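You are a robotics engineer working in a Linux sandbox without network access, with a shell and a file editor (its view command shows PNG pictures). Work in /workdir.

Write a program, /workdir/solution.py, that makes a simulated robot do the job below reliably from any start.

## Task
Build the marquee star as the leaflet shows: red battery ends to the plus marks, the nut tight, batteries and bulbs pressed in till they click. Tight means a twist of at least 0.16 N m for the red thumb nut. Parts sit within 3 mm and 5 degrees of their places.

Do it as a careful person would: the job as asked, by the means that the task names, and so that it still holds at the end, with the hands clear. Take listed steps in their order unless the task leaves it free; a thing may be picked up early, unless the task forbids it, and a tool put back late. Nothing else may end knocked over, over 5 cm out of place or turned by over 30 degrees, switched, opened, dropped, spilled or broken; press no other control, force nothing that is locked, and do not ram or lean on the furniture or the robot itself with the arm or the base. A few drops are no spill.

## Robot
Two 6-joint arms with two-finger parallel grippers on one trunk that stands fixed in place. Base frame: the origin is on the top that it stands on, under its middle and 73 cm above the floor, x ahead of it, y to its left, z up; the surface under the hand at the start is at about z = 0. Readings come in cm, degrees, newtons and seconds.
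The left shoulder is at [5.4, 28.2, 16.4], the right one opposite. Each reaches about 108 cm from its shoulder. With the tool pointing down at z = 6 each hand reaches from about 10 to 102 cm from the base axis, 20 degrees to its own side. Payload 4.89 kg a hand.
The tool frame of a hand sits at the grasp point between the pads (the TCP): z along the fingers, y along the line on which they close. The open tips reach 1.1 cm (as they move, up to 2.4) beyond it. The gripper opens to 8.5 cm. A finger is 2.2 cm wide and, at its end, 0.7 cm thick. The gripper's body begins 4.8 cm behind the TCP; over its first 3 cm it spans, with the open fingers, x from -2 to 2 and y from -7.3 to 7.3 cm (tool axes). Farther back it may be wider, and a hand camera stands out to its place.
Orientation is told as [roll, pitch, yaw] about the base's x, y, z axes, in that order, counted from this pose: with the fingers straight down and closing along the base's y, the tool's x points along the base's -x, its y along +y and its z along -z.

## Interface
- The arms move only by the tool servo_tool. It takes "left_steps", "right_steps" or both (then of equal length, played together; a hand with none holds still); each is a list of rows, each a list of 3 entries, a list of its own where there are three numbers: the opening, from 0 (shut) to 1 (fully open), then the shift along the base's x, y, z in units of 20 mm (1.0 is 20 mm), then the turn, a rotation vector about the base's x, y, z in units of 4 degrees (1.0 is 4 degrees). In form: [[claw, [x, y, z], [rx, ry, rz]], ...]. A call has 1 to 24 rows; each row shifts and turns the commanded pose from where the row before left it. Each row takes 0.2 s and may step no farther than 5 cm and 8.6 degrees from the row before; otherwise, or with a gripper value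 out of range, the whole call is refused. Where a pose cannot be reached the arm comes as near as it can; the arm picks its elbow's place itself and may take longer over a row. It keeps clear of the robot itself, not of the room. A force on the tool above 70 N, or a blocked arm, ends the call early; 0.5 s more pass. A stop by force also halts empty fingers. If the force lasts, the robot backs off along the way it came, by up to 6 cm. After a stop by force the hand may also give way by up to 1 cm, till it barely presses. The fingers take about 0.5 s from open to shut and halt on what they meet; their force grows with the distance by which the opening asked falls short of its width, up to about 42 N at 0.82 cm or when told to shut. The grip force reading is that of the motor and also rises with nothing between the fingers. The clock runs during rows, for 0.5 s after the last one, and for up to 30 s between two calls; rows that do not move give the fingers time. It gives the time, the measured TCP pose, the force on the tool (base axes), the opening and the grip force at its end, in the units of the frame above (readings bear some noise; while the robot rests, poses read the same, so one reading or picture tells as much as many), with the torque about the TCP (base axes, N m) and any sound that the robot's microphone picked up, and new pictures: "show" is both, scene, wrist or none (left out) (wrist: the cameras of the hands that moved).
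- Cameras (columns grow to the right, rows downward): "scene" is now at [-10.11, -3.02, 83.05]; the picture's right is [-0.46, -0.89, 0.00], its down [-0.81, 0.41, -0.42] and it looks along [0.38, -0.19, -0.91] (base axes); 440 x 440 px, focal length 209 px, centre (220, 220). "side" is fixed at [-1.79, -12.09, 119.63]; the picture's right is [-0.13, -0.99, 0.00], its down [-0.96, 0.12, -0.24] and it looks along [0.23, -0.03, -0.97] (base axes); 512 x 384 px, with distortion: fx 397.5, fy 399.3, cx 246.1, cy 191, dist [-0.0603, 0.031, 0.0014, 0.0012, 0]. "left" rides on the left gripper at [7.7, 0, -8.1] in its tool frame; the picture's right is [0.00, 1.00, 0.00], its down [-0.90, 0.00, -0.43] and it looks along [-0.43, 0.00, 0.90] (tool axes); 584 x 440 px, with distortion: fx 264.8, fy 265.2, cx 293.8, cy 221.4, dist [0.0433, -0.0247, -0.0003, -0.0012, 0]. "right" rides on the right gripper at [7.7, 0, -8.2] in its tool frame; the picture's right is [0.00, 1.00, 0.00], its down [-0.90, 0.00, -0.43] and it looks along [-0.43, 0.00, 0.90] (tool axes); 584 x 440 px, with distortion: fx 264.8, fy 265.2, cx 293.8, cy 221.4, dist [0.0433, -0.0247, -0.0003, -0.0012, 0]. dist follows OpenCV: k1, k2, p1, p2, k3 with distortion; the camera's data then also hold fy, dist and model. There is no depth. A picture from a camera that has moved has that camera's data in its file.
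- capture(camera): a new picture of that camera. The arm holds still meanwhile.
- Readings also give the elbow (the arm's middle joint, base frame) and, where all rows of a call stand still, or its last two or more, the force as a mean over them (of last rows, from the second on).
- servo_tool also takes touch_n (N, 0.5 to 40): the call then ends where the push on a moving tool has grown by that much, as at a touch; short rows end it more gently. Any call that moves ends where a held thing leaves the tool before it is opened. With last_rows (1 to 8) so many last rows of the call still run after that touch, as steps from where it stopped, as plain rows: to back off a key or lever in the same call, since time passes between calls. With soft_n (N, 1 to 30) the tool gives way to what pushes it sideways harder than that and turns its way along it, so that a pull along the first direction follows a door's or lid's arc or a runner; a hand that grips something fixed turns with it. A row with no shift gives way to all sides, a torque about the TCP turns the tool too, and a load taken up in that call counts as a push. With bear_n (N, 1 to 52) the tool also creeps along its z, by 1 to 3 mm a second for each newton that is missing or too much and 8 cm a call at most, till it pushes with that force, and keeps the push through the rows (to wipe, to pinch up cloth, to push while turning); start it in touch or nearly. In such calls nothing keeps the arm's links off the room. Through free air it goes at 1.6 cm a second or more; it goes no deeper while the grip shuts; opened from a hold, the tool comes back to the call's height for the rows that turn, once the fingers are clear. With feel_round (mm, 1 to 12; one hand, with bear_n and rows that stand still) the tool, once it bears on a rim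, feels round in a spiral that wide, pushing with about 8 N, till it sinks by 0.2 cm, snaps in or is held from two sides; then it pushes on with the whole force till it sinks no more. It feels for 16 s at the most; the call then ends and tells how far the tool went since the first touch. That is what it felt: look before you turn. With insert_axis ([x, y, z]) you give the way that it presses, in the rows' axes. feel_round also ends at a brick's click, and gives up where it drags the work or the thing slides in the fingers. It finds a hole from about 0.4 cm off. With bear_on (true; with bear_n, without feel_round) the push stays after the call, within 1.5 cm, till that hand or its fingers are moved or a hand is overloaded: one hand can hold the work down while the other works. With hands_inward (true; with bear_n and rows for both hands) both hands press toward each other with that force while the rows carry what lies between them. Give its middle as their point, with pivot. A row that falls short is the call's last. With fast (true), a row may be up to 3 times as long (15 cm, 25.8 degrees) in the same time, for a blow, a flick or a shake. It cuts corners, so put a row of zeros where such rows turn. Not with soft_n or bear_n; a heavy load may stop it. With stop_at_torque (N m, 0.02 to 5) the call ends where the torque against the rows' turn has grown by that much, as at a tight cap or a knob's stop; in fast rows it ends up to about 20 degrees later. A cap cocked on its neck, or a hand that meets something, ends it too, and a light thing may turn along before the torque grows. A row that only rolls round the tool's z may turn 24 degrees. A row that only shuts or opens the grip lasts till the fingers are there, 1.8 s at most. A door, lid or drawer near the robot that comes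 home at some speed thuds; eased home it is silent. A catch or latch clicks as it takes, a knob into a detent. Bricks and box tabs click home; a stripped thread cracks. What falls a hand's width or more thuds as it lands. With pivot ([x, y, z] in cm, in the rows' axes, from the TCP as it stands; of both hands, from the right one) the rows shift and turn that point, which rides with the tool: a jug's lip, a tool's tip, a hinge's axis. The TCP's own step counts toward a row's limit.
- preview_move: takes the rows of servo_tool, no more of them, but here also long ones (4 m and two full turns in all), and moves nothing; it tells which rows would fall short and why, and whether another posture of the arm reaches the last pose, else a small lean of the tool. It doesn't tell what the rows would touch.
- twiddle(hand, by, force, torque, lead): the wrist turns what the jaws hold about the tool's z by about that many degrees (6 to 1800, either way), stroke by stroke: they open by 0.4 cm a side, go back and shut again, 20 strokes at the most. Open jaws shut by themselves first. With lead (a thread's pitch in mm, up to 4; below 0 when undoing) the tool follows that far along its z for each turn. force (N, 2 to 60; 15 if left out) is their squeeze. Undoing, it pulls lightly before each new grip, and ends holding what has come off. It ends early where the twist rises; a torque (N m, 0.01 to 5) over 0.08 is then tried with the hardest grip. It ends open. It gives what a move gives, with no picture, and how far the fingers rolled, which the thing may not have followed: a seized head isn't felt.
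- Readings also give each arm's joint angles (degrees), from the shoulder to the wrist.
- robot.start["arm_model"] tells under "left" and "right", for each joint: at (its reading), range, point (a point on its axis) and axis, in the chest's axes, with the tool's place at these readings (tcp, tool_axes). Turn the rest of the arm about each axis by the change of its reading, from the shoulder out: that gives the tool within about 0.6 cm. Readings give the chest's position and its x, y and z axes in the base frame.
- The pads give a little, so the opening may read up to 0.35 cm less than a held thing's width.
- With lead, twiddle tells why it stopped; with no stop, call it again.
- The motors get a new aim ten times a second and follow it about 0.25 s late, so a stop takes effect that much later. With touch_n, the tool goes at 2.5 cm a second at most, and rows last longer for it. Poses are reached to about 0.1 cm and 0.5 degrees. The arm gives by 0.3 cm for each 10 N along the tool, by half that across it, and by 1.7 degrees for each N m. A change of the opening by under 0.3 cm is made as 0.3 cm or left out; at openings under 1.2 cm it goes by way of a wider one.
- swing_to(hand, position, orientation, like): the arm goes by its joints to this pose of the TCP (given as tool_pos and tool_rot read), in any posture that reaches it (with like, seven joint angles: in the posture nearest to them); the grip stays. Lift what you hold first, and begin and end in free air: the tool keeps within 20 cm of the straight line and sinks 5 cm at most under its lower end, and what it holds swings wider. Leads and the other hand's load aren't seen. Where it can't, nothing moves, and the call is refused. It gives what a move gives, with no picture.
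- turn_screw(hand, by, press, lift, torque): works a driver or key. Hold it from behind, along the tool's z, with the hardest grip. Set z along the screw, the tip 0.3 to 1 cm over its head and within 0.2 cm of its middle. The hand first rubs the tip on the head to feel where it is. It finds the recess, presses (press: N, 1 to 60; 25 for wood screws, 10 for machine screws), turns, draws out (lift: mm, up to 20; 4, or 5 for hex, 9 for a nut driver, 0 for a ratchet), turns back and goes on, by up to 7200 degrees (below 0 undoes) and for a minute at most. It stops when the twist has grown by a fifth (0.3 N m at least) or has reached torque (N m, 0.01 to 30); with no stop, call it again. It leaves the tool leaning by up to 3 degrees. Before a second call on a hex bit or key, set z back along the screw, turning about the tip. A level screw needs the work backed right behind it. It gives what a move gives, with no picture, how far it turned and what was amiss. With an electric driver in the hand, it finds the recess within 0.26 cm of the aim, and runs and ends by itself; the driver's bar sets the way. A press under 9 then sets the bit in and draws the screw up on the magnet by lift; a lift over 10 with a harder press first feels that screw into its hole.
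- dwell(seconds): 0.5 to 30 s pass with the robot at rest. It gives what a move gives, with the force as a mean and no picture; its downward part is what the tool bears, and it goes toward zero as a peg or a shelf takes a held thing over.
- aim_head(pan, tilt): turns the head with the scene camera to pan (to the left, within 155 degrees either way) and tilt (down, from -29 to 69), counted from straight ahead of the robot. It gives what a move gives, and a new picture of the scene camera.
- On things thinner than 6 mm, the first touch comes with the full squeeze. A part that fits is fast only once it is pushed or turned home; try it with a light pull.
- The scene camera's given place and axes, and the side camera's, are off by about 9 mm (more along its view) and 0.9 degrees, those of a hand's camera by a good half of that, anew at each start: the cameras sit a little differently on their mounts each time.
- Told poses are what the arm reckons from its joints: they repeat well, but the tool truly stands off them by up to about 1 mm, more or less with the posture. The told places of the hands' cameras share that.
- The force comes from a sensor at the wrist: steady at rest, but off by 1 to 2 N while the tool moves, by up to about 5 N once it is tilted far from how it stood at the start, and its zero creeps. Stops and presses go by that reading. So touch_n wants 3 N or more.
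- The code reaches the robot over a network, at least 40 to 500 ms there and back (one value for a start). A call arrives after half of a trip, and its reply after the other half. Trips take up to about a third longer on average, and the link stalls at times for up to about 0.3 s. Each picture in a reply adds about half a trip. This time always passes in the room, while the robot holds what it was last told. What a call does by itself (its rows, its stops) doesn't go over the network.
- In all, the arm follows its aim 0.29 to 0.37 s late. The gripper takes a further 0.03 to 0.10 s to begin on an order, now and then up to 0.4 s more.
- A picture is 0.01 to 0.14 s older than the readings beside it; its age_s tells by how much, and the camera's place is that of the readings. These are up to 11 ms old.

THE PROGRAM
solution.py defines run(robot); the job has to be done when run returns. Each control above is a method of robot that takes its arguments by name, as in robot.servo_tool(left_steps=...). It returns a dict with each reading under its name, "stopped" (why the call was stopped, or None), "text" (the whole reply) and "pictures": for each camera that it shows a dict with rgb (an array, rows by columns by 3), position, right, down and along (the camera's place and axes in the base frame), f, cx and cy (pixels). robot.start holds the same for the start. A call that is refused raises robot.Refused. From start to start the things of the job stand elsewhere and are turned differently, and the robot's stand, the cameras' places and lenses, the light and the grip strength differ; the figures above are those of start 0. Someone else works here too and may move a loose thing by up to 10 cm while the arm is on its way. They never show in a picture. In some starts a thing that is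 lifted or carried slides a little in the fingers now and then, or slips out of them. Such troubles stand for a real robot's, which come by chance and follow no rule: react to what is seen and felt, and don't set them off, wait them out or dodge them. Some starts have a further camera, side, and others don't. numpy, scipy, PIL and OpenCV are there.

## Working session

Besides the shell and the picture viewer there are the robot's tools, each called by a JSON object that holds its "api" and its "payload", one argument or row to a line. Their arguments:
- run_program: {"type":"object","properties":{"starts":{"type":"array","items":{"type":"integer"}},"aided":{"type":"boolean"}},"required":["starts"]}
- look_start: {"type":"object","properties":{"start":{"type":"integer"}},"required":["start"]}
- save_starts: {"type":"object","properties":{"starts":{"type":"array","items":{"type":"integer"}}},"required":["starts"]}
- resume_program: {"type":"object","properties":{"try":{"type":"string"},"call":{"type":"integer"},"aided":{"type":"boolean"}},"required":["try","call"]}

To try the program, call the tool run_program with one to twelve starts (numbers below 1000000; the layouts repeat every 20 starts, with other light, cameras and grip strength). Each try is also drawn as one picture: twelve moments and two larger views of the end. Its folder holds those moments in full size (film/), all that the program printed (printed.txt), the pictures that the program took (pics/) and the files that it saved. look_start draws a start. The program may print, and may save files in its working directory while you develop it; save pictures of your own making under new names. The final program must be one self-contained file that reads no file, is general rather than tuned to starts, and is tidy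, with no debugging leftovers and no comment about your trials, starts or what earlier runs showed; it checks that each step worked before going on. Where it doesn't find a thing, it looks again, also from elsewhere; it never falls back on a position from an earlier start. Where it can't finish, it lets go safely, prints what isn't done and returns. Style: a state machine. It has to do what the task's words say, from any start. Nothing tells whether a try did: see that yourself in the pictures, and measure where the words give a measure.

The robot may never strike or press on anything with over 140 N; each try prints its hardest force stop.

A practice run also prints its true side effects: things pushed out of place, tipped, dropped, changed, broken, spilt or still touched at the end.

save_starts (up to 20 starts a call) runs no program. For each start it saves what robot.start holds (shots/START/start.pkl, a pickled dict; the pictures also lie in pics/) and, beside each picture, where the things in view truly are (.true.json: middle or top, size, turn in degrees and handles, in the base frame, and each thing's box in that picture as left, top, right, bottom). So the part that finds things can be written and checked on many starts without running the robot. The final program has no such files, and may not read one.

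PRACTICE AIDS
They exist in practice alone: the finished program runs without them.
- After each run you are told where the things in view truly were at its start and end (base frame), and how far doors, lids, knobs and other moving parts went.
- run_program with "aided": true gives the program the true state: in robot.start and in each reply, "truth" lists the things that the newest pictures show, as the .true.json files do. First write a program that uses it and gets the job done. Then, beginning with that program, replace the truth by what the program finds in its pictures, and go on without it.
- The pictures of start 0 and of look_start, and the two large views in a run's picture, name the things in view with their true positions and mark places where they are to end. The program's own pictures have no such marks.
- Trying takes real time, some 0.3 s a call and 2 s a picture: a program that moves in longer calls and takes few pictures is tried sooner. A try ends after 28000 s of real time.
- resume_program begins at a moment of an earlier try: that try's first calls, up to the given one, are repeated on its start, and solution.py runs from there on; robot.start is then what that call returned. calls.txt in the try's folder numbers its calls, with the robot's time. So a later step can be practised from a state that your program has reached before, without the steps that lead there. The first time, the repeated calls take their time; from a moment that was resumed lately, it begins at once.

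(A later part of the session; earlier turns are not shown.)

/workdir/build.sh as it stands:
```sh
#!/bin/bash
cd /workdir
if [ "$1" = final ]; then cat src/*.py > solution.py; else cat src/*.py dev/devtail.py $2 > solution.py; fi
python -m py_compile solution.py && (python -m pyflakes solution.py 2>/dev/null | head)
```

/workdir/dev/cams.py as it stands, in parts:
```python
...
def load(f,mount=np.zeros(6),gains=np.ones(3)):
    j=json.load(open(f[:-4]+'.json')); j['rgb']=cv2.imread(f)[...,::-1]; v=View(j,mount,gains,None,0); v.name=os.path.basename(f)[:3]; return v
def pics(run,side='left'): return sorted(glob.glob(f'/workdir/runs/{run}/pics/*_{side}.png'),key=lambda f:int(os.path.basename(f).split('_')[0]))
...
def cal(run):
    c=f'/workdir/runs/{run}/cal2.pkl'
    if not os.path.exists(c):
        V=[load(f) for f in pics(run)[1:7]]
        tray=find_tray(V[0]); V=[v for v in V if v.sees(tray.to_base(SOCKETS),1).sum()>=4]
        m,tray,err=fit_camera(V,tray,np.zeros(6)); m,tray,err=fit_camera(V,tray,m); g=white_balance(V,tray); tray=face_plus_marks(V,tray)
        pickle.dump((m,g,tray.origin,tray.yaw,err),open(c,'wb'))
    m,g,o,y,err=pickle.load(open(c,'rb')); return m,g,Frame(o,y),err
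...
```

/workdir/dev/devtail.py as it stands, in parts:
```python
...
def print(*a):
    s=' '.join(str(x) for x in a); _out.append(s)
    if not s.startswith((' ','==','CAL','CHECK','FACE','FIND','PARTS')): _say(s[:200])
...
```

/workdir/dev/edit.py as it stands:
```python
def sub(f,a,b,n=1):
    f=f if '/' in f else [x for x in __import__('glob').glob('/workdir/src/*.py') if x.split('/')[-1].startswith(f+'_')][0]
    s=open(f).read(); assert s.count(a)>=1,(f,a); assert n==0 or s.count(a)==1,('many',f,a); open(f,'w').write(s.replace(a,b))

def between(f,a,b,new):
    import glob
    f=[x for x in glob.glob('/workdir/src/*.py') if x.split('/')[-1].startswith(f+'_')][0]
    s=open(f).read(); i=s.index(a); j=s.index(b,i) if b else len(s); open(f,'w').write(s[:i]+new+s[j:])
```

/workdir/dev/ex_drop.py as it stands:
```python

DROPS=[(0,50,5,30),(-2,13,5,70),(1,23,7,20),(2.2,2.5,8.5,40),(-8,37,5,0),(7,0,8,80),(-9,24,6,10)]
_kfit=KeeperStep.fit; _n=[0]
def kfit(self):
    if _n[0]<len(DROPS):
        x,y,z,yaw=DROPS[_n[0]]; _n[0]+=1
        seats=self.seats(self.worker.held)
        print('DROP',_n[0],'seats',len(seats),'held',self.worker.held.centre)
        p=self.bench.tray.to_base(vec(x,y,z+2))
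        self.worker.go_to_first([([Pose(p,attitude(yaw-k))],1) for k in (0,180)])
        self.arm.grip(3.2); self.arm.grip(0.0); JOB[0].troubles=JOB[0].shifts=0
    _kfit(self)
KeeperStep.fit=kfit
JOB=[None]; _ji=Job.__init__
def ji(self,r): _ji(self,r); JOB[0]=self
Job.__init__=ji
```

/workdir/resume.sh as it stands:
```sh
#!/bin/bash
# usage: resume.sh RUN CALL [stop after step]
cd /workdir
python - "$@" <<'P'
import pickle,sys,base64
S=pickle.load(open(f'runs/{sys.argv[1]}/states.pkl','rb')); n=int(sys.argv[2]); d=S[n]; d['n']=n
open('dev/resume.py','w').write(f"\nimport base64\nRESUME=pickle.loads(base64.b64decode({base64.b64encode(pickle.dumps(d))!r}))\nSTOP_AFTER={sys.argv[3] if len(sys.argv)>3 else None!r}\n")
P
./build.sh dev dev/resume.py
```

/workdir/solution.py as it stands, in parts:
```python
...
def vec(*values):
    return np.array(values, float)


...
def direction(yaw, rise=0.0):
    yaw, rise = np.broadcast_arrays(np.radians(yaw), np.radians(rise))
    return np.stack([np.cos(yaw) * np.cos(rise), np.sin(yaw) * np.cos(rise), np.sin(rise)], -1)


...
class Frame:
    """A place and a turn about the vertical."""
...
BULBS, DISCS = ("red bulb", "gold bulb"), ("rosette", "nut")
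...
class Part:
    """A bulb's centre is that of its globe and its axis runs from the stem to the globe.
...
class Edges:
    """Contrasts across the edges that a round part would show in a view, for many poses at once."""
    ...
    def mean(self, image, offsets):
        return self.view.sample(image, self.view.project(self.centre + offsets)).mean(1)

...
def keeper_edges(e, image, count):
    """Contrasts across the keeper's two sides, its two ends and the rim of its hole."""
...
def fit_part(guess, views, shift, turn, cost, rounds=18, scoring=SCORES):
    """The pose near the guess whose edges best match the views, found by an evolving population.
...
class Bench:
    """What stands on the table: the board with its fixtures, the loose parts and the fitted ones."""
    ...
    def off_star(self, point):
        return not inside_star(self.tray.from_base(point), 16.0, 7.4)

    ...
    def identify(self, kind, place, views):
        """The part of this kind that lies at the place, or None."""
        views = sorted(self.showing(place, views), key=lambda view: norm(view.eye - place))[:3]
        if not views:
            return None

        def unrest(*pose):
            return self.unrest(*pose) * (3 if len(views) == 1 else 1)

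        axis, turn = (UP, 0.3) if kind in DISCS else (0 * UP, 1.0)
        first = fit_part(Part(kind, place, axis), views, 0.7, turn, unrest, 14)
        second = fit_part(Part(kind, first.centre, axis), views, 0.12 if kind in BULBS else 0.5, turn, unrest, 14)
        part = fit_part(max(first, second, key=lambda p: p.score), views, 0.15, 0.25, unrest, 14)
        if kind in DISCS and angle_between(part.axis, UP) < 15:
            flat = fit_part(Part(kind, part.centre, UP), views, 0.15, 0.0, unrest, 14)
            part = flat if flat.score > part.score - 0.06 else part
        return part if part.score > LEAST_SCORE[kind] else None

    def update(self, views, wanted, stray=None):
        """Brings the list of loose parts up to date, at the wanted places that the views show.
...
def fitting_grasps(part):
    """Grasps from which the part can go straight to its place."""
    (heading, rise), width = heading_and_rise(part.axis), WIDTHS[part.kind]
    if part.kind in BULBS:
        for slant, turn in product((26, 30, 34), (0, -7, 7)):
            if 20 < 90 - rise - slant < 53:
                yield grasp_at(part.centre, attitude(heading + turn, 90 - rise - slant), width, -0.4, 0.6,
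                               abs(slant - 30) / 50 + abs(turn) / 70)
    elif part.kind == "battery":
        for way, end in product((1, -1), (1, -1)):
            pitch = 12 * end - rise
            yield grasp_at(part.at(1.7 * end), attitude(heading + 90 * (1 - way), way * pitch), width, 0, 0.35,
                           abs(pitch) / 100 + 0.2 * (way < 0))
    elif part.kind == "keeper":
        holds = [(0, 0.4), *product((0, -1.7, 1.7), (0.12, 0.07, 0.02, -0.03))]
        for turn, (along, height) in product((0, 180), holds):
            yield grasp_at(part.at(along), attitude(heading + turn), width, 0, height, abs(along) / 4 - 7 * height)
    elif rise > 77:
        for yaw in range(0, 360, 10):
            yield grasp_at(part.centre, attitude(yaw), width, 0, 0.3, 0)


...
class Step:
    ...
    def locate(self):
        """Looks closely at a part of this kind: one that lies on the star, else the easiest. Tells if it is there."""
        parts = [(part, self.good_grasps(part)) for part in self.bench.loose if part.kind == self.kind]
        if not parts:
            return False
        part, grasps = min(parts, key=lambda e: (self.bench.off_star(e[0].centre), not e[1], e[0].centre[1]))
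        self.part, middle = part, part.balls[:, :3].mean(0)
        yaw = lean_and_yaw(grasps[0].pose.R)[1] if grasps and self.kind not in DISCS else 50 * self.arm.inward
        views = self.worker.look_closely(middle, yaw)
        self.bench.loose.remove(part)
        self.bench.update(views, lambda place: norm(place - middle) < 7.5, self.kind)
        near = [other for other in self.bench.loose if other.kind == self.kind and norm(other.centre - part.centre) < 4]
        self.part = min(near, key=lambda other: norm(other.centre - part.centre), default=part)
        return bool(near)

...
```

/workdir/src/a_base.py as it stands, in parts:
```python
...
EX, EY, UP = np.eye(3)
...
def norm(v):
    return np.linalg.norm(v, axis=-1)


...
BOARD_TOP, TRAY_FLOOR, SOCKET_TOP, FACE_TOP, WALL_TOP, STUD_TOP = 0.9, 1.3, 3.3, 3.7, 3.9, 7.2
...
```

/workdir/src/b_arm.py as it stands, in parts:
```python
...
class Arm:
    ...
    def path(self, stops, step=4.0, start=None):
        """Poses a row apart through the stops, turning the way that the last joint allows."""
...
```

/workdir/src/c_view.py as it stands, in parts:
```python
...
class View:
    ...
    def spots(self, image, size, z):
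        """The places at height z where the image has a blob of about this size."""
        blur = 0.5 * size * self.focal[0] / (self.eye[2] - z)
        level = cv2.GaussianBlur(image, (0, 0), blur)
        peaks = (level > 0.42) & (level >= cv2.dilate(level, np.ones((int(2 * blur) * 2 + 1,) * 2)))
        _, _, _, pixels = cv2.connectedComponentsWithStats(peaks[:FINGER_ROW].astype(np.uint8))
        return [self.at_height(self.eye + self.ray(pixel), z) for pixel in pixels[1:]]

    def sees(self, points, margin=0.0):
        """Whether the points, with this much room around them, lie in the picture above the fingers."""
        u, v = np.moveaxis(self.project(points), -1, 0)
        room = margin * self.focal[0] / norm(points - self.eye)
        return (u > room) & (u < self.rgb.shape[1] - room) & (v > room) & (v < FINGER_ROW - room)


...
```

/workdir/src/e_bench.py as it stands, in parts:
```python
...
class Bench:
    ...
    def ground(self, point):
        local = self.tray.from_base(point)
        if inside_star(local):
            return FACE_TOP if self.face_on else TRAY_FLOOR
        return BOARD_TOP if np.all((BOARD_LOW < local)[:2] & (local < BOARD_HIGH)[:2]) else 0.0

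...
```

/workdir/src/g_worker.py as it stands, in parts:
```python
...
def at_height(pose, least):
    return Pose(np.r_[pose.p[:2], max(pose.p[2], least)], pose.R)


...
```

```bash
cd /workdir; sed -n 75,210p src/d_parts.py; ls runs/045_start328/pics | tr '\n' ' ' | cut -c1-1500; grep -n "" runs/045_start328/calls.txt | sed -n '1p;$p'
```

```text
    def sides(self, image, start, end, radius, count):
        along = np.repeat(np.linspace(start, end, count), 2)[:, None]
        outward = self.radial(np.tile([-90, 90], count))
        return self.across(image, self.centre + along * self.axis + radius * outward, outward)

    def seam(self, image, along, radius, way):
        """The near half of a circle round the axis, crossed along the axis."""
        points = self.centre + along * self.axis + radius * self.radial(np.linspace(-60, 60, 7))
        return self.across(image, points, way * self.axis + 0 * points)

    def end(self, image, along, radius, way, count=7):
        """The half of an end's rim that belongs to the outline."""
        outward = -way * self.facing * self.radial(np.linspace(-75, 75, count))
        return self.across(image, self.centre + along * self.axis + radius * outward, 0.8 * (outward + way * self.axis))

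    def mean(self, image, offsets):
        return self.view.sample(image, self.view.project(self.centre + offsets)).mean(1)

    def on_ball(self, image, radius):
        return self.mean(image, radius * self.radial(np.linspace(-135, 135, 10), np.cross(self.sight, self.side)))

    def on_band(self, image, along, radius):
        return self.mean(image, along * self.axis + radius * self.radial(np.linspace(-50, 50, 6)))

    def on_end(self, image, along, radius):
        return self.mean(image, self.facing * along * self.axis + radius * self.radial(np.arange(0, 360, 30)))

    def ring(self, image, along, radius):
        outward = self.radial(np.arange(0, 360, 30))
        return self.across(image, self.centre + self.facing * along * self.axis + radius * outward, outward)


def lighter(contrast, scale=0.4):
    return np.tanh(contrast / scale).mean(1)


def differing(contrast):
    return np.tanh(np.abs(contrast).max(2) / 0.3).mean(1)


def sharp(contrast, scale):
    size = np.abs(contrast).max(2)
    return (size / (size + scale)).mean(1)


def bulb_score(e, colour, radius):
    pale, tones = e.view.pale, e.view.tones
    collar = (lighter(e.seam(pale, -1.09, 0.86, 1), 0.6) + lighter(e.seam(pale, -1.59, 0.86, -1), 0.6)
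              + lighter(e.sides(pale, -1.2, -1.5, 0.86, 3))) / 3
    flanks, tip = e.sides(tones, -2.0, -3.25, 0.485, 7), e.end(tones, -3.58, 0.38, -1)
    stem = 0.4 * differing(flanks) + 0.35 * lighter(flanks[..., 2]) + 0.25 * differing(tip)
    neutral = ramp(e.on_band(e.view.tint, -1.36, 0.86), 0.45, 0.15)
    coloured = ramp(e.on_ball(colour, 0.8), -0.2, 0.8)
    return coloured * (0.5 * e.ball(colour, radius).mean(1) + neutral * (0.27 * collar + 0.23 * stem))


def held_bulb_score(e):
    """Between the fingers a bulb is in shade and its stem may be lighter or darker than what lies behind."""
    tones = e.view.tones
    return (0.25 * sharp(e.ball(tones, 1.115, 0, (-50, 50, 11)), 0.6)
            + 0.15 * lighter(e.seam(e.view.pale, -1.06, 0.84, 1), 1.3)
            + 0.1 * sharp(e.sides(tones, -1.2, -1.4, 0.84, 3), 0.4) + 0.1 * sharp(e.seam(tones, -1.5, 0.84, -1), 0.2)
            + 0.2 * sharp(e.sides(tones, -2.0, -3.1, 0.485, 7), 0.25)
            + 0.15 * sharp(e.ball(tones, 0.485, -3.22, (120, 240, 9)), 0.15))


def battery_score(e):
    red, teal = e.view.red, e.view.teal
    return (0.35 * e.sides(teal, -2.25, 0.8, 0.7, 10).mean(1) + 0.25 * e.sides(red, 1.2, 2.25, 0.7, 4).mean(1)
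            + 0.1 * e.seam(red, 1.0, 0.7, -1).mean(1) + 0.1 * e.seam(teal, 1.0, 0.7, 1).mean(1)
            + 0.1 * e.seam(red, 2.4, 0.7, 1).mean(1) + 0.1 * e.seam(teal, -2.4, 0.7, -1).mean(1))


def nut_score(e):
    outline = sum(e.end(e.view.red, along, 1.23, way, 12).mean(1) for along, way in ((0.65, 1), (-0.3, -1))) / 2
    hole = -lighter(e.ring(e.view.bright, 0.65, 0.28), 0.6)
    return (0.6 * outline + 0.4 * hole) * ramp(e.on_end(e.view.red, 0.65, 0.75), -0.2, 0.8)


def rosette_score(e):
    outline = sum(differing(e.end(e.view.tones, 0.3 * way, 2.12, way, 12)) for way in (1, -1)) / 2
    hole = -lighter(e.ring(e.view.bright, 0.45, 0.335), 0.6)
    glitter = np.minimum(e.on_end(e.view.glitter, 0.45, 0.95), e.on_end(e.view.glitter, 0.45, 1.6))
    return (0.5 * outline + 0.5 * hole) * ramp(glitter, -0.2, 0.85)


def keeper_edges(e, image, count):
    """Contrasts across the keeper's two sides, its two ends and the rim of its hole."""
    level = unit(np.cross(UP, e.axis))
    top = e.centre + 0.2 * np.cross(e.axis, level)
    along, across = np.linspace(-2.6, 2.6, count)[:, None] * e.axis, np.linspace(-0.7, 0.7, 5)[:, None] * level
    radial = np.concatenate([np.cos(a) * level + np.sin(a) * e.axis for a in np.arange(12) * np.pi / 6], 1)
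    rims = [(top + along + 0.9 * way * level, way * level) for way in (1, -1)]
    rims += [(top + across + 2.9 * way * e.axis, way * e.axis) for way in (1, -1)] + [(top + 0.48 * radial, -radial)]
    return [e.across(image, points, outward + 0 * points) for points, outward in rims]


def keeper_score(e):
    return -0.2 * sum(lighter(contrast) for contrast in keeper_edges(e, e.view.bright, 9))


def laid_keeper_score(e):
    """Over the batteries the keeper's sides show by their colour more than by their darkness."""
    return np.dot([0.35, 0.35, 0.15, 0.15, 0], [sharp(contrast, 0.4) for contrast in keeper_edges(e, e.view.tones, 19)])


SCORES = {"red bulb": lambda e: bulb_score(e, e.view.red, 1.115),
          "gold bulb": lambda e: bulb_score(e, e.view.gold, 1.095),
          "battery": battery_score, "keeper": keeper_score, "nut": nut_score, "rosette": rosette_score}
HELD_SCORES = {**SCORES, "red bulb": held_bulb_score, "gold bulb": held_bulb_score}
LEAST_SCORE = {"red bulb": 0.53, "gold bulb": 0.34, "battery": 0.48, "keeper": 0.46, "nut": 0.64, "rosette": 0.54}
SIGNS = [("teal", 0.9, ["battery"]), ("gold", 1.15, ["gold bulb"]), ("red", 1.15, ["red bulb", "nut"]),
         ("glitter", 2.0, ["rosette"]), ("dark", 1.3, ["keeper"])]


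def fit_part(guess, views, shift, turn, cost, rounds=18, scoring=SCORES):
    """The pose near the guess whose edges best match the views, found by an evolving population.

    cost(kind, centres, axes) weighs against poses that are unlikely for other reasons.
    """
    random = np.random.default_rng(0)
    centre, axis = np.tile(guess.centre, (12, 1)), np.tile(guess.axis, (12, 1))
    for k in range(rounds):
        spread, count = 0.76 ** k, 100 if k == 0 else 14
        steps = random.normal(size=(2, 12 * count, 3)) * random.uniform(0.2, 1.2, (2, 12 * count, 1)) * spread
        steps[:, :12] = 0
        centre = np.tile(centre, (count, 1)) + shift * steps[0]
        axis = unit(np.tile(axis, (count, 1)) + turn * steps[1])
        scores = np.mean([scoring[guess.kind](Edges(view, centre, axis, 0.5 * shift * spread ** 1.5))
                          for view in views], 0)
        best = np.argsort(-scores + cost(guess.kind, centre, axis))[:12]
        centre, axis = centre[best], axis[best]
    return Part(guess.kind, centre[0], axis[0], scores[best[0]])


131_left.json 131_left.png 132_left.json 132_left.png 159_left.json 159_left.png 164_left.json 164_left.png 170_left.json 170_left.png 172_left.json 172_left.png 175_left.json 175_left.png 177_left.json 177_left.png 179_left.json 179_left.png 181_left.json 181_left.png 183_left.json 183_left.png 186_left.json 186_left.png 188_left.json 188_left.png 190_left.json 190_left.png 196_left.json 196_left.png 206_left.json 206_left.png 209_left.json 209_left.png 212_left.json 212_left.png 213_left.json 213_left.png 226_left.json 226_left.png 230_left.json 230_left.png 236_left.json 236_left.png 239_left.json 239_left.png 241_left.json 241_left.png 242_left.json 242_left.png 255_left.json 255_left.png 259_left.json 259_left.png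 266_left.json 266_left.png 268_left.json 268_left.png 270_left.json 270_left.png 271_left.json 271_left.png 273_left.json 273_left.png 275_left.json 275_left.png 278_left.json 278_left.png 280_left.json 280_left.png 282_left.json 282_left.png 284_left.json 284_left.png 286_left.json 286_left.png 288_left.json 288_left.png 294_left.json 294_left.png 305_left.json 305_left.png 307_left.json 307_left.png 310_left.json 310_left.png 311_left.json 311_left.png 313_left.json 313_left.png 319_left.json 319_left.png 331_left.json 331_left.png 345_left.json 345_left.png 347_left.json 347_left.png 349_left.json 349_left.png 351_left.json 351_left.png 353_left.json 353_left.png 356_left.json 356_left.png 358_left.json 358_left.png 360_left.json 360_left.png 362_left.json 3
1:1 4.3 s servo_tool
706:706 1118.2 s servo_tool
```

```bash
cd /workdir; cat dev/cams.py | head -50; python - <<'E'
import json,glob,os,cv2,numpy as np
R='/workdir/runs/045_start328/pics/'
ns=sorted(int(os.path.basename(f)[:3]) for f in glob.glob(R+'*_left.png'))
print(ns)
def crop(n,p,half=5):
    j=json.load(open(R+f'{n:03d}_left.json')); im=cv2.imread(R+f'{n:03d}_left.png')
    d=np.array(p)-j['position']; z=d@np.array(j['along'])
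    if z<1: return None
    u=j['cx']+j['f']*(d@np.array(j['right']))/z; v=j['cy']+j['f']*(d@np.array(j['down']))/z
    if not(20<u<564 and 20<v<420): return None
    r=j['f']*half/np.linalg.norm(d)
    M=np.array([[100/r,0,100-100/r*u],[0,100/r,100-100/r*v]])
    c=cv2.warpAffine(im,M,(200,200),flags=cv2.INTER_CUBIC); cv2.putText(c,f'{n} d{np.linalg.norm(d):.0f}',(3,14),0,0.45,(0,255,255),1); return c,np.linalg.norm(d)
rows=[]
for p,lo,hi in (((30.1,-7.1,1.1),219,460),((30,-28.4,2.2),474,700)):
    cs=[(n,crop(n,p)) for n in ns if lo<=n<=hi]; cs=[(n,c) for n,c in cs if c]
    cs=sorted(cs,key=lambda e:e[1][1])[:12]; ims=[c[0] for n,c in sorted(cs,key=lambda e:e[0])]
    ims+=[np.zeros((200,200,3),np.uint8)]*(12-len(ims)); rows+=[np.hstack(ims[:6]),np.hstack(ims[6:])]
cv2.imwrite('/workdir/view/drop.png',np.vstack(rows))
E
```

```text
"""Per-run survey views (calibrated) and the layout's true places; cached."""
import sys,glob,json,os,pickle; sys.path.insert(0,'/workdir')
from solution import *
np.set_printoptions(suppress=True,precision=2,linewidth=170)
KIND={'battery keeper':'keeper','teal battery':'battery','red thumb nut':'nut','glitter rosette':'rosette','red bulb':'red bulb','gold bulb':'gold bulb'}
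def load(f,mount=np.zeros(6),gains=np.ones(3)):
    j=json.load(open(f[:-4]+'.json')); j['rgb']=cv2.imread(f)[...,::-1]; v=View(j,mount,gains,None,0); v.name=os.path.basename(f)[:3]; return v
def pics(run,side='left'): return sorted(glob.glob(f'/workdir/runs/{run}/pics/*_{side}.png'),key=lambda f:int(os.path.basename(f).split('_')[0]))
def truth(start):
    seen={}
    for f in glob.glob(f'/workdir/shots/{start%20}/pics/*.true.json'):
        for t in json.load(open(f))['things']:
            if t['name'] in KIND: seen[(KIND[t['name']],tuple(t['centre']))]=t
    return [(k,np.array(c)) for k,c in seen]
RUNS=[os.path.basename(r) for p in ('017','018','022','023','032','04?') for r in sorted(glob.glob(f'/workdir/runs/{p}_*'))]
def cal(run):
    c=f'/workdir/runs/{run}/cal2.pkl'
    if not os.path.exists(c):
        V=[load(f) for f in pics(run)[1:7]]
        tray=find_tray(V[0]); V=[v for v in V if v.sees(tray.to_base(SOCKETS),1).sum()>=4]
        m,tray,err=fit_camera(V,tray,np.zeros(6)); m,tray,err=fit_camera(V,tray,m); g=white_balance(V,tray); tray=face_plus_marks(V,tray)
        pickle.dump((m,g,tray.origin,tray.yaw,err),open(c,'wb'))
    m,g,o,y,err=pickle.load(open(c,'rb')); return m,g,Frame(o,y),err
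def survey_views(run):
    m,g,tray,_=cal(run); V=[load(f,m,g) for f in pics(run)[6:15]]
    V=[v for v in V if 28<v.eye[2]<34 and tray.from_base(v.eye)[1]>12][:7]
    return V,tray
def softness(run):
    im=cv2.imread(pics(run)[0]).astype(np.float32).mean(2)[255:,:]
    g=np.hypot(cv2.Sobel(im,-1,1,0,ksize=1),cv2.Sobel(im,-1,0,1,ksize=1))/2
    rng=cv2.dilate(im,np.ones((9,9)))-cv2.erode(im,np.ones((9,9)))
    k=(rng>np.percentile(rng,93))&(g>=cv2.dilate(g,np.ones((3,3)))*0.9)&(g>0.15*rng)
    return float(np.median(rng[k]/g[k]))
if __name__=='__main__':
    for run in RUNS:
        try:
            m,g,tray,err=cal(run); V,_=survey_views(run); P=[c for k,c in truth(int(run.split('start')[1])) if k=='rosette'][0]+0.4*UP
            gl=[v.sample(v.glitter,v.project(circle(P,1.2,12))[None]).mean() for v in V if v.sees(P,2.5)]
            print(run[4:],f'soft {softness(run):.2f} err {err:.2f} level {np.median(V[0].rgb):.0f} n {len(V)} glit {np.mean(gl):.2f}',end=' | ' if RUNS.index(run)%2==0 else '\n')
        except Exception as e: print(run,'ERR',repr(e)[:60])
[131, 132, 159, 164, 170, 172, 175, 177, 179, 181, 183, 186, 188, 190, 196, 206, 209, 212, 213, 226, 230, 236, 239, 241, 242, 255, 259, 266, 268, 270, 271, 273, 275, 278, 280, 282, 284, 286, 288, 294, 305, 307, 310, 311, 313, 319, 331, 345, 347, 349, 351, 353, 356, 358, 360, 362, 364, 366, 368, 370, 393, 395, 396, 438, 440, 472, 474, 476, 479, 481, 483, 484, 486, 488, 490, 492, 494, 496, 498, 500, 503, 505, 507, 509, 510, 523, 527, 533, 535, 537, 538, 540, 542, 544, 547, 549, 551, 553, 555, 561, 571, 573, 576, 577, 579, 585, 597, 610, 612, 614, 616, 618, 621, 623, 625, 627, 629, 631, 633, 635, 657, 660, 661, 690, 692, 724, 726, 728, 730, 732, 734, 737, 739, 741, 743, 745, 747, 749, 751, 753, 755, 757, 758]
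```

View /workdir/view/drop.png

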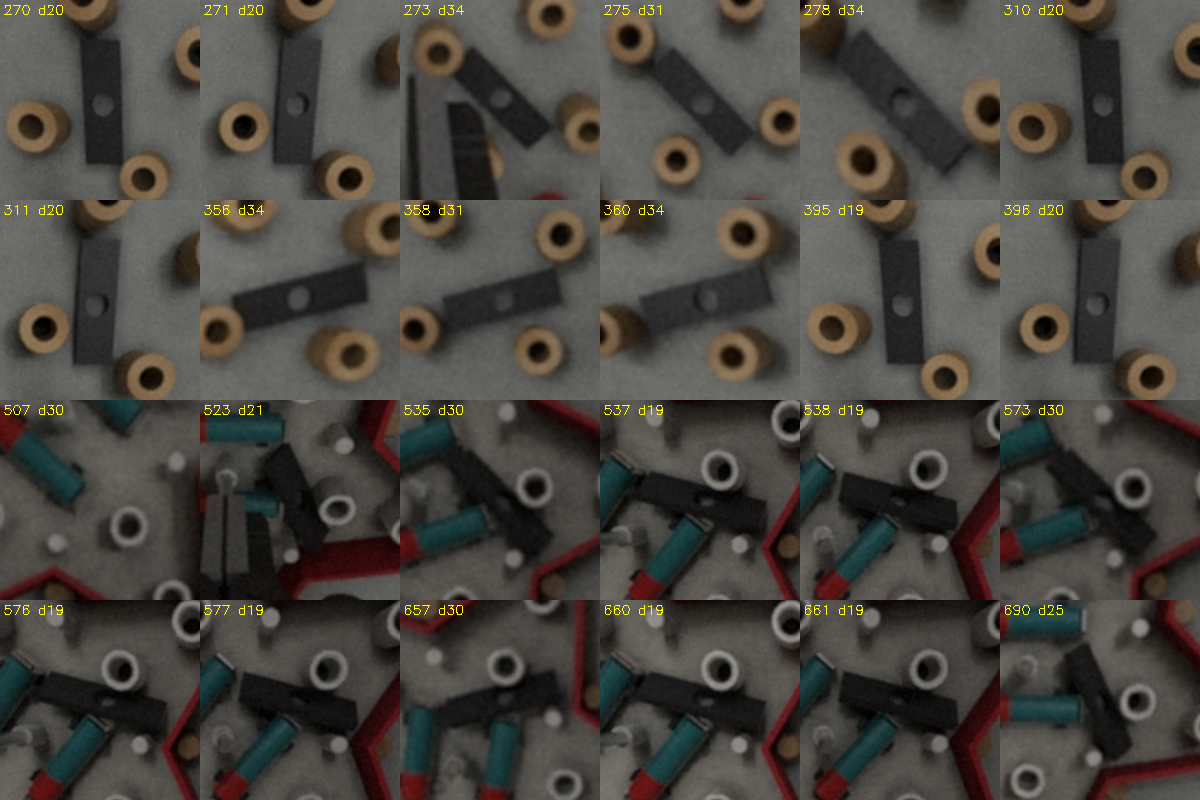

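```bash
cd /workdir; ./build.sh final; cat src/c_view.py | sed -n 1,120p; cat > dev/k1.py <<'E'
from cams import *
import solution as S
c=pickle.load(open('/workdir/runs/045_start328/cal.pkl','rb')); m,g=c['left']; tray=Frame(*c['tray'])
R='/workdir/runs/045_start328/pics/%d_left.png'
for pair,P,ax in (((270,271),(30.1,-7.1,1.1),24),((310,311),(30.1,-7.1,1.1),24),((395,396),(30.1,-7.1,1.1),24),((212,213),(28.5,16.8,.2),27),((241,242),(25.8,-20.6,1.1),70),((131,132),(20.2,5.5,1.9),0)):
    V=[load(R%n,m,g) for n in pair]; b=Bench(tray); P=vec(*P)
    p=fit_part(Part('keeper',P,direction(ax)),V,0.2,0.1,b.unrest)
    print(pair,p.centre,p.axis,round(p.score,2),[[round(float(x.mean()),2) for x in keeper_edges(Edges(v,p.centre[None],p.axis[None],0),v.bright,9)] for v in V],
      'spots',[[s.round(1) for s in v.spots(v.dark,1.3,1.7) if norm(s-P)<4] for v in V])
    b.update(V,lambda q:norm(q-P)<7.5,'keeper'); print('   ',[(q.kind,q.centre,round(q.score,2)) for q in b.loose])
E
cd dev; python k1.py
```

```text
# ---------------------------------------------------------------- pictures

FINGER_ROW = 252


def ramp(values, low, high):
    return np.clip((values - low) / (high - low), 0, 1)


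class View:
    """A picture with its camera, corrected by the camera's error on its mount."""

    def __init__(self, picture, mount, gains, tool, width):
        self.rgb = picture["rgb"].astype(np.float32) * gains.astype(np.float32)
        u, _, vt = np.linalg.svd(np.array([picture["right"], picture["down"], picture["along"]], float).T)
        self.told = Pose(vec(*picture["position"]), u @ vt)
        self.focal = vec(picture["f"], picture.get("fy", picture["f"]))
        self.middle = vec(picture["cx"], picture["cy"])
        self.dist = vec(*picture.get("dist", np.zeros(5)))
        self.tool, self.width = tool, width
        self.remount(mount)

    def remount(self, mount):
        self.eye = self.told.p + self.told.R @ mount[:3]
        self.axes = self.told.R @ rotation(mount[3:6])

    def project(self, points):
        d = (points - self.eye) @ self.axes
        depth = np.maximum(d[..., 2], 1e-3)
        x, y = np.clip(d[..., 0] / depth, -1.6, 1.6), np.clip(d[..., 1] / depth, -1.2, 1.2)
        k1, k2, p1, p2, k3 = self.dist
        r2 = x * x + y * y
        k = 1 + r2 * (k1 + r2 * (k2 + r2 * k3))
        return self.middle + self.focal * np.stack([x * k + 2 * p1 * x * y + p2 * (r2 + 2 * x * x),
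                                                    y * k + 2 * p2 * x * y + p1 * (r2 + 2 * y * y)], -1)

    def at_height(self, point, z):
        """Where the line of sight through a point passes the height z."""
        ray = point - self.eye
        return self.eye + ray * (z - self.eye[2]) / ray[2]

    def sample(self, image, pixels):
        grid = pixels.reshape(-1, pixels.shape[-2], 2).astype(np.float32)
        values = cv2.remap(image, grid, None, cv2.INTER_LINEAR)
        return values.reshape(pixels.shape[:-1] + image.shape[2:])

    def from_above(self, image, centre, half, cell):
        """The image laid on the level plane through centre; rows run along x, columns along y."""
        steps = np.arange(-round(half / cell), round(half / cell) + 1) * cell
        return self.sample(image, self.project(centre + steps[:, None, None] * EX + steps[None, :, None] * EY))

    @cached_property
    def smooth(self):
        return cv2.GaussianBlur(self.rgb, (0, 0), 0.7)

    @cached_property
    def white(self):
        return self.rgb.min(2)

    @cached_property
    def red(self):
        r, g, b = np.moveaxis(self.smooth, 2, 0)
        return ramp((r - 2 * np.maximum(g, b) + b) / (r + 8), 0.1, 0.45)

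    @cached_property
    def gold(self):
        r, g, b = np.moveaxis(self.smooth, 2, 0)
        return ramp((r - b) / (r + 4), 0.42, 0.64) * ramp(g / (r + 4), 0.5, 0.64)

    @cached_property
    def teal(self):
        r, g, b = np.moveaxis(self.smooth, 2, 0)
        return ramp((np.minimum(g, b) - r) / (g + 8), 0.08, 0.4)

    @cached_property
    def tones(self):
        """Logarithms of the colours: their differences do not depend on the light."""
        return np.log(cv2.GaussianBlur(self.rgb, (0, 0), 0.6) + 12)

    @cached_property
    def pale(self):
        return self.tones.min(2)

    @cached_property
    def bright(self):
        return self.tones.max(2)

    @cached_property
    def tint(self):
        return self.bright - self.pale

    @cached_property
    def ink(self):
        return np.minimum(self.tint, 0.8)

    @cached_property
    def beige(self):
        r, _, b = np.moveaxis(self.smooth, 2, 0)
        return ramp((r - b) / (r + 4), 0.02, 0.2) * ramp((r - b) / (r + 4), 0.5, 0.36)

    @cached_property
    def glitter(self):
        """Beige speckle, measured against the picture's own grain."""
        speckle = np.minimum(np.abs(self.bright - cv2.medianBlur(self.bright, 5)), 0.1)
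        speckle = cv2.GaussianBlur(speckle, (0, 0), 1.5) + 0.001
        return ramp(speckle / np.median(speckle), 1.3, 2.2) * self.beige

    @cached_property
    def dark(self):
        return ramp(cv2.blur(self.bright, (61, 61)) - self.bright, 0.25, 0.55) * (1 - self.beige)

    def ray(self, pixel):
        matrix = np.array([[self.focal[0], 0, self.middle[0]], [0, self.focal[1], self.middle[1]], [0, 0, 1]])
        return self.axes @ np.r_[cv2.undistortPoints(vec([pixel]), matrix, self.dist).ravel(), 1]

    def spots(self, image, size, z):
        """The places at height z where the image has a blob of about this size."""
        blur = 0.5 * size * self.focal[0] / (self.eye[2] - z)
        level = cv2.GaussianBlur(image, (0, 0), blur)
        peaks = (level > 0.42) & (level >= cv2.dilate(level, np.ones((int(2 * blur) * 2 + 1,) * 2)))
(270, 271) [30.27 -7.04  0.97] [0.91 0.41 0.  ] 0.52 [[-0.4, -0.52, -0.42, -0.08, -0.32], [-0.18, -0.24, -0.28, 0.05, -0.26]] spots [[array([28.4, -7.8,  1.7]), array([31.8, -6.2,  1.7])], []]
    []
(310, 311) [30.28 -7.05  0.96] [0.91 0.41 0.  ] 0.5 [[-0.37, -0.52, -0.36, -0.1, -0.34], [-0.17, -0.19, -0.27, 0.04, -0.25]] spots [[array([28.3, -7.8,  1.7]), array([31.8, -6.2,  1.7])], []]
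    []
(395, 396) [30.28 -7.05  0.97] [ 0.91  0.41 -0.  ] 0.54 [[-0.42, -0.48, -0.42, -0.11, -0.36], [-0.15, -0.27, -0.28, 0.02, -0.3]] spots [[array([28.3, -7.8,  1.7]), array([31.8, -6.2,  1.7])], []]
    []
(212, 213) [28.52 16.89  0.09] [0.89 0.45 0.  ] 0.76 [[-0.47, -0.56, -0.5, -0.56, -0.32], [-0.42, -0.3, -0.43, -0.39, -0.29]] spots [[array([26.8, 16.4,  1.7]), array([29.8, 17.9,  1.7])], [array([30.3, 17.5,  1.7])]]
    [('gold bulb', array([28.52, 13.79,  1.15]), np.float32(0.71)), ('red bulb', array([23.42, 13.48,  1.15]), np.float32(0.69)), ('keeper', array([28.52, 16.89,  0.07]), np.float32(0.76))]
(241, 242) [ 25.91 -20.59   0.97] [ 0.34  0.94 -0.  ] 0.58 [[-0.14, -0.12, -0.31, -0.19, -0.2], [-0.36, -0.38, -0.57, -0.36, -0.26]] spots [[], [array([ 26.4, -18.8,   1.7]), array([ 25.1, -22.1,   1.7])]]
    [('keeper', array([ 25.91, -20.59,   0.97]), np.float32(0.58))]
(131, 132) [20.28  5.57  1.87] [1. 0. 0.] 0.67 [[-0.33, -0.49, -0.3, -0.52, -0.54], [-0.41, 0.01, -0.29, -0.39, -0.47]] spots [[array([18.3,  5.4,  1.7]), array([22.2,  5.4,  1.7])], [array([22.4,  5.5,  1.7])]]
    [('keeper', array([20.28,  5.57,  1.87]), np.float32(0.67))]
```

```bash
cd /workdir; ls runs/042_start317/pics runs/035_start328/pics 2>/dev/null | wc -l; cat > dev/k2.py <<'E'
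from cams import *
import time
c=pickle.load(open('/workdir/runs/045_start328/cal.pkl','rb')); m,g=c['left']; tray=Frame(*c['tray'])
R='/workdir/runs/045_start328/pics/%d_left.png'
ns=[int(os.path.basename(f)[:3]) for f in pics('045_start328')]
cases=[]
for lo,hi,P in ((131,132,(20.2,5.5,1.9)),(164,213,(28.5,16.8,.2)),(230,242,(25.8,-20.6,1.1)),(259,510,(30.1,-7.1,1.1))):
    P=vec(*P); V=[load(R%n,m,g) for n in ns if lo<=n<=hi]; V=[v for v in V if v.sees(P,2.5) and norm(v.eye-P)<40]
    cases+=[(V[i:i+2],P) for i in range(len(V)-1)]
print(len(cases))
b=Bench(tray)
def ident(place,views,s1,s2,r1=14,keep=False):
    kind='keeper'; axis,turn=0*UP,1.0
    first=fit_part(Part(kind,place,axis),views,s1,turn,b.unrest,r1)
    second=fit_part(Part(kind,first.centre,first.axis if keep else axis),views,s2,0.15 if keep else turn,b.unrest,14)
    return fit_part(max(first,second,key=lambda p:p.score),views,0.15,0.25,b.unrest,14)
spots=[]
for V,P in cases:
    S=[v.at_height(s,b.ground(v.at_height(s,FACE_TOP))+0.9) for v in V for s in v.spots(v.dark,1.3,1.7) if norm(s-P)<4]
    spots+=[(s,V,P) for s in S[:2]]
print(len(spots))
for args in ((0.7,0.5),(1.2,0.5),(1.2,1.2),(0.7,1.2,14,True),(1.2,1.2,14,True),(1.6,0.7)):
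    t=time.time(); r=[ident(s,V,*args) for s,V,P in spots]
    ok=[norm(p.centre-P)<0.5 and p.score>0.46 for p,(s,V,P) in zip(r,spots)]
    near=[norm(p.centre-P)<0.5 for p,(s,V,P) in zip(r,spots)]
    bad=[norm(p.centre-P)>0.5 and p.score>0.46 for p,(s,V,P) in zip(r,spots)]
    print(args,sum(ok),sum(near),sum(bad),round(time.time()-t))
E
cd dev; python k2.py
```

```text
0
31
58
(0.7, 0.5) 38 38 0 9
(1.2, 0.5) 56 57 0 9
(1.2, 1.2) 56 57 0 9
(0.7, 1.2, 14, True) 44 45 0 9
(1.2, 1.2, 14, True) 56 57 0 9
(1.6, 0.7) 52 52 0 9
```

```bash
cd /workdir; cat > dev/e.py <<'E'
from edit import *
sub('e','''        first = fit_part(Part(kind, place, axis), views, 0.7, turn, unrest, 14)
''','''        first = fit_part(Part(kind, place, axis), views, 1.2 if kind == "keeper" else 0.7, turn, unrest, 14)
''')
sub('f','(0.12, 0.07, 0.02, -0.03)','(0.12, 0.07, 0.02, -0.03, -0.08)')
sub('h','''        part, grasps = min(parts, key=lambda e: (self.bench.off_star(e[0].centre), not e[1], e[0].centre[1]))
''','''        several = self.kind in BULBS + ("battery",)
        part, grasps = min(parts, key=lambda e: (self.bench.off_star(e[0].centre),
                                                 (not e[1], e[0].centre[1]) if several else -e[0].score))
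''')
sub('h','''"""Looks closely at a part of this kind: one that lies on the star, else the easiest. Tells if it is there."""''',
'''"""Looks closely at a part of this kind: one on the star, else the easiest or surest. Tells if it is there."""''')
E
cd dev && python e.py; cd ..
sed -i 's/^DROPS=.*/DROPS=[(-7.95,37.5,7,0),(-7.7,37.9,6.5,0),(-8.5,37.2,7,10),(-7.95,36.8,7,80),(-7.0,37.5,7,0),(-9,26,7,10),(-4,30,8,50)]/' dev/ex_drop.py
./resume.sh 042_start317 73 keeper; cat dev/ex_drop.py >> solution.py; python -m py_compile solution.py
```

```text
(no output)
```

{"api": "resume_program", "payload": {
  "try": "042_start317",
  "call": 73,
  "aided": true
}}

```text
start 317: the program ran to its end; ended at 1543 s after 557 calls; force stops 0; side effects: none; picture: runs/046_start317/film.png
truly, at the start (base frame, cm): battery keeper middle [25.2, 15.5, 1.9], turned -90.0 degrees; star face middle [34.1, -59.8, 1.8], turned -60.0 degrees; glitter rosette middle [47.6, 3.0, 1.4], turned -140.0 degrees; teal battery middle [25.6, 9.7, 1.6], turned -9.0 degrees; teal battery middle [22.2, 19.8, 1.6], turned 0.0 degrees; red thumb nut middle [48.0, 28.8, 0.7], turned 132.0 degrees; red bulb middle [44.7, -3.8, 1.8], turned 91.0 degrees; red bulb middle [28.8, 21.7, 0.9], turned 49.0 degrees; red bulb middle [15.5, -1.5, 0.9], turned -111.0 degrees; red bulb middle [51.2, 15.1, 1.8], turned 44.0 degrees; red bulb middle [18.4, 6.7, 0.9], turned 169.0 degrees; gold bulb middle [45.2, 9.8, 1.8], turned 18.0 degrees; gold bulb middle [37.4, 25.6, 0.9], turned 62.0 degrees; gold bulb middle [43.5, 26.2, 0.9], turned 72.0 degrees; gold bulb middle [31.9, 4.5, 1.8], turned 157.0 degrees; gold bulb middle [26.5, 26.3, 0.9], turned 141.0 degrees
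truly, at the end (base frame, cm): battery keeper middle [24.5, 3.4, 1.8], turned 176.0 degrees; star face middle [34.2, -59.9, 1.8], turned -60.0 degrees; glitter rosette middle [47.6, 2.9, 1.4], turned -140.0 degrees; teal battery middle [31.2, -22.1, 2.1], turned -89.0 degrees; teal battery middle [35.4, -22.1, 2.1], turned -90.0 degrees; red thumb nut middle [48.0, 28.8, 0.7], turned 132.0 degrees; red bulb middle [44.7, -3.8, 1.8], turned 88.0 degrees; red bulb middle [28.8, 21.7, 0.9], turned 48.0 degrees; red bulb middle [15.5, -1.5, 0.9], turned -111.0 degrees; red bulb middle [51.2, 15.0, 1.8], turned 43.0 degrees; red bulb middle [18.4, 6.7, 0.9], turned 169.0 degrees; gold bulb middle [45.2, 9.8, 1.8], turned 23.0 degrees; gold bulb middle [37.4, 25.6, 0.9], turned 62.0 degrees; gold bulb middle [43.5, 26.2, 0.9], turned 72.0 degrees; gold bulb middle [31.9, 4.4, 1.8], turned 144.0 degrees; gold bulb middle [26.5, 26.3, 0.9], turned 141.0 degrees
DROP 1 seats 2 held [0.   0.   2.02]
keeper: the part slipped out of the fingers
keeper: the fingers met something above the keeper
keeper: the fingers met something above the keeper
keeper: the fingers met something above the keeper
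keeper: the fingers met something above the keeper
DROP 2 seats 2 held [0.   0.   2.35]
keeper: the part slipped out of the fingers
keeper: the fingers met something above the keeper
keeper: the fingers met something above the keeper
keeper: the fingers met something above the keeper
keeper: the fingers met something above the keeper
DROP 3 seats 2 held [0.   0.   2.45]
keeper: the left arm did not finish its move: the held thing left the tool
DROP 4 seats 2 held [0.  0.  2.4]
keeper: the part slipped out of the fingers
DROP 5 seats 2 held [0.   0.   2.02]
keeper: the part slipped out of the fingers
DROP 6 seats 2 held [0.   0.   2.02]
keeper: the part slipped out of the fingers
keeper: the fingers did not close on the keeper as expected
keeper: no keeper was found
Not done: keeper, star face, rosette, thumb nut, red bulb 1, red bulb 2, red bulb 3, red bulb 4, red bulb 5, gold bulb 1, gold bulb 2, gold bulb 3, gold bulb 4, gold bulb 5
real 1642 sim 1542.9 calls 630 left ['keeper'] 14
```

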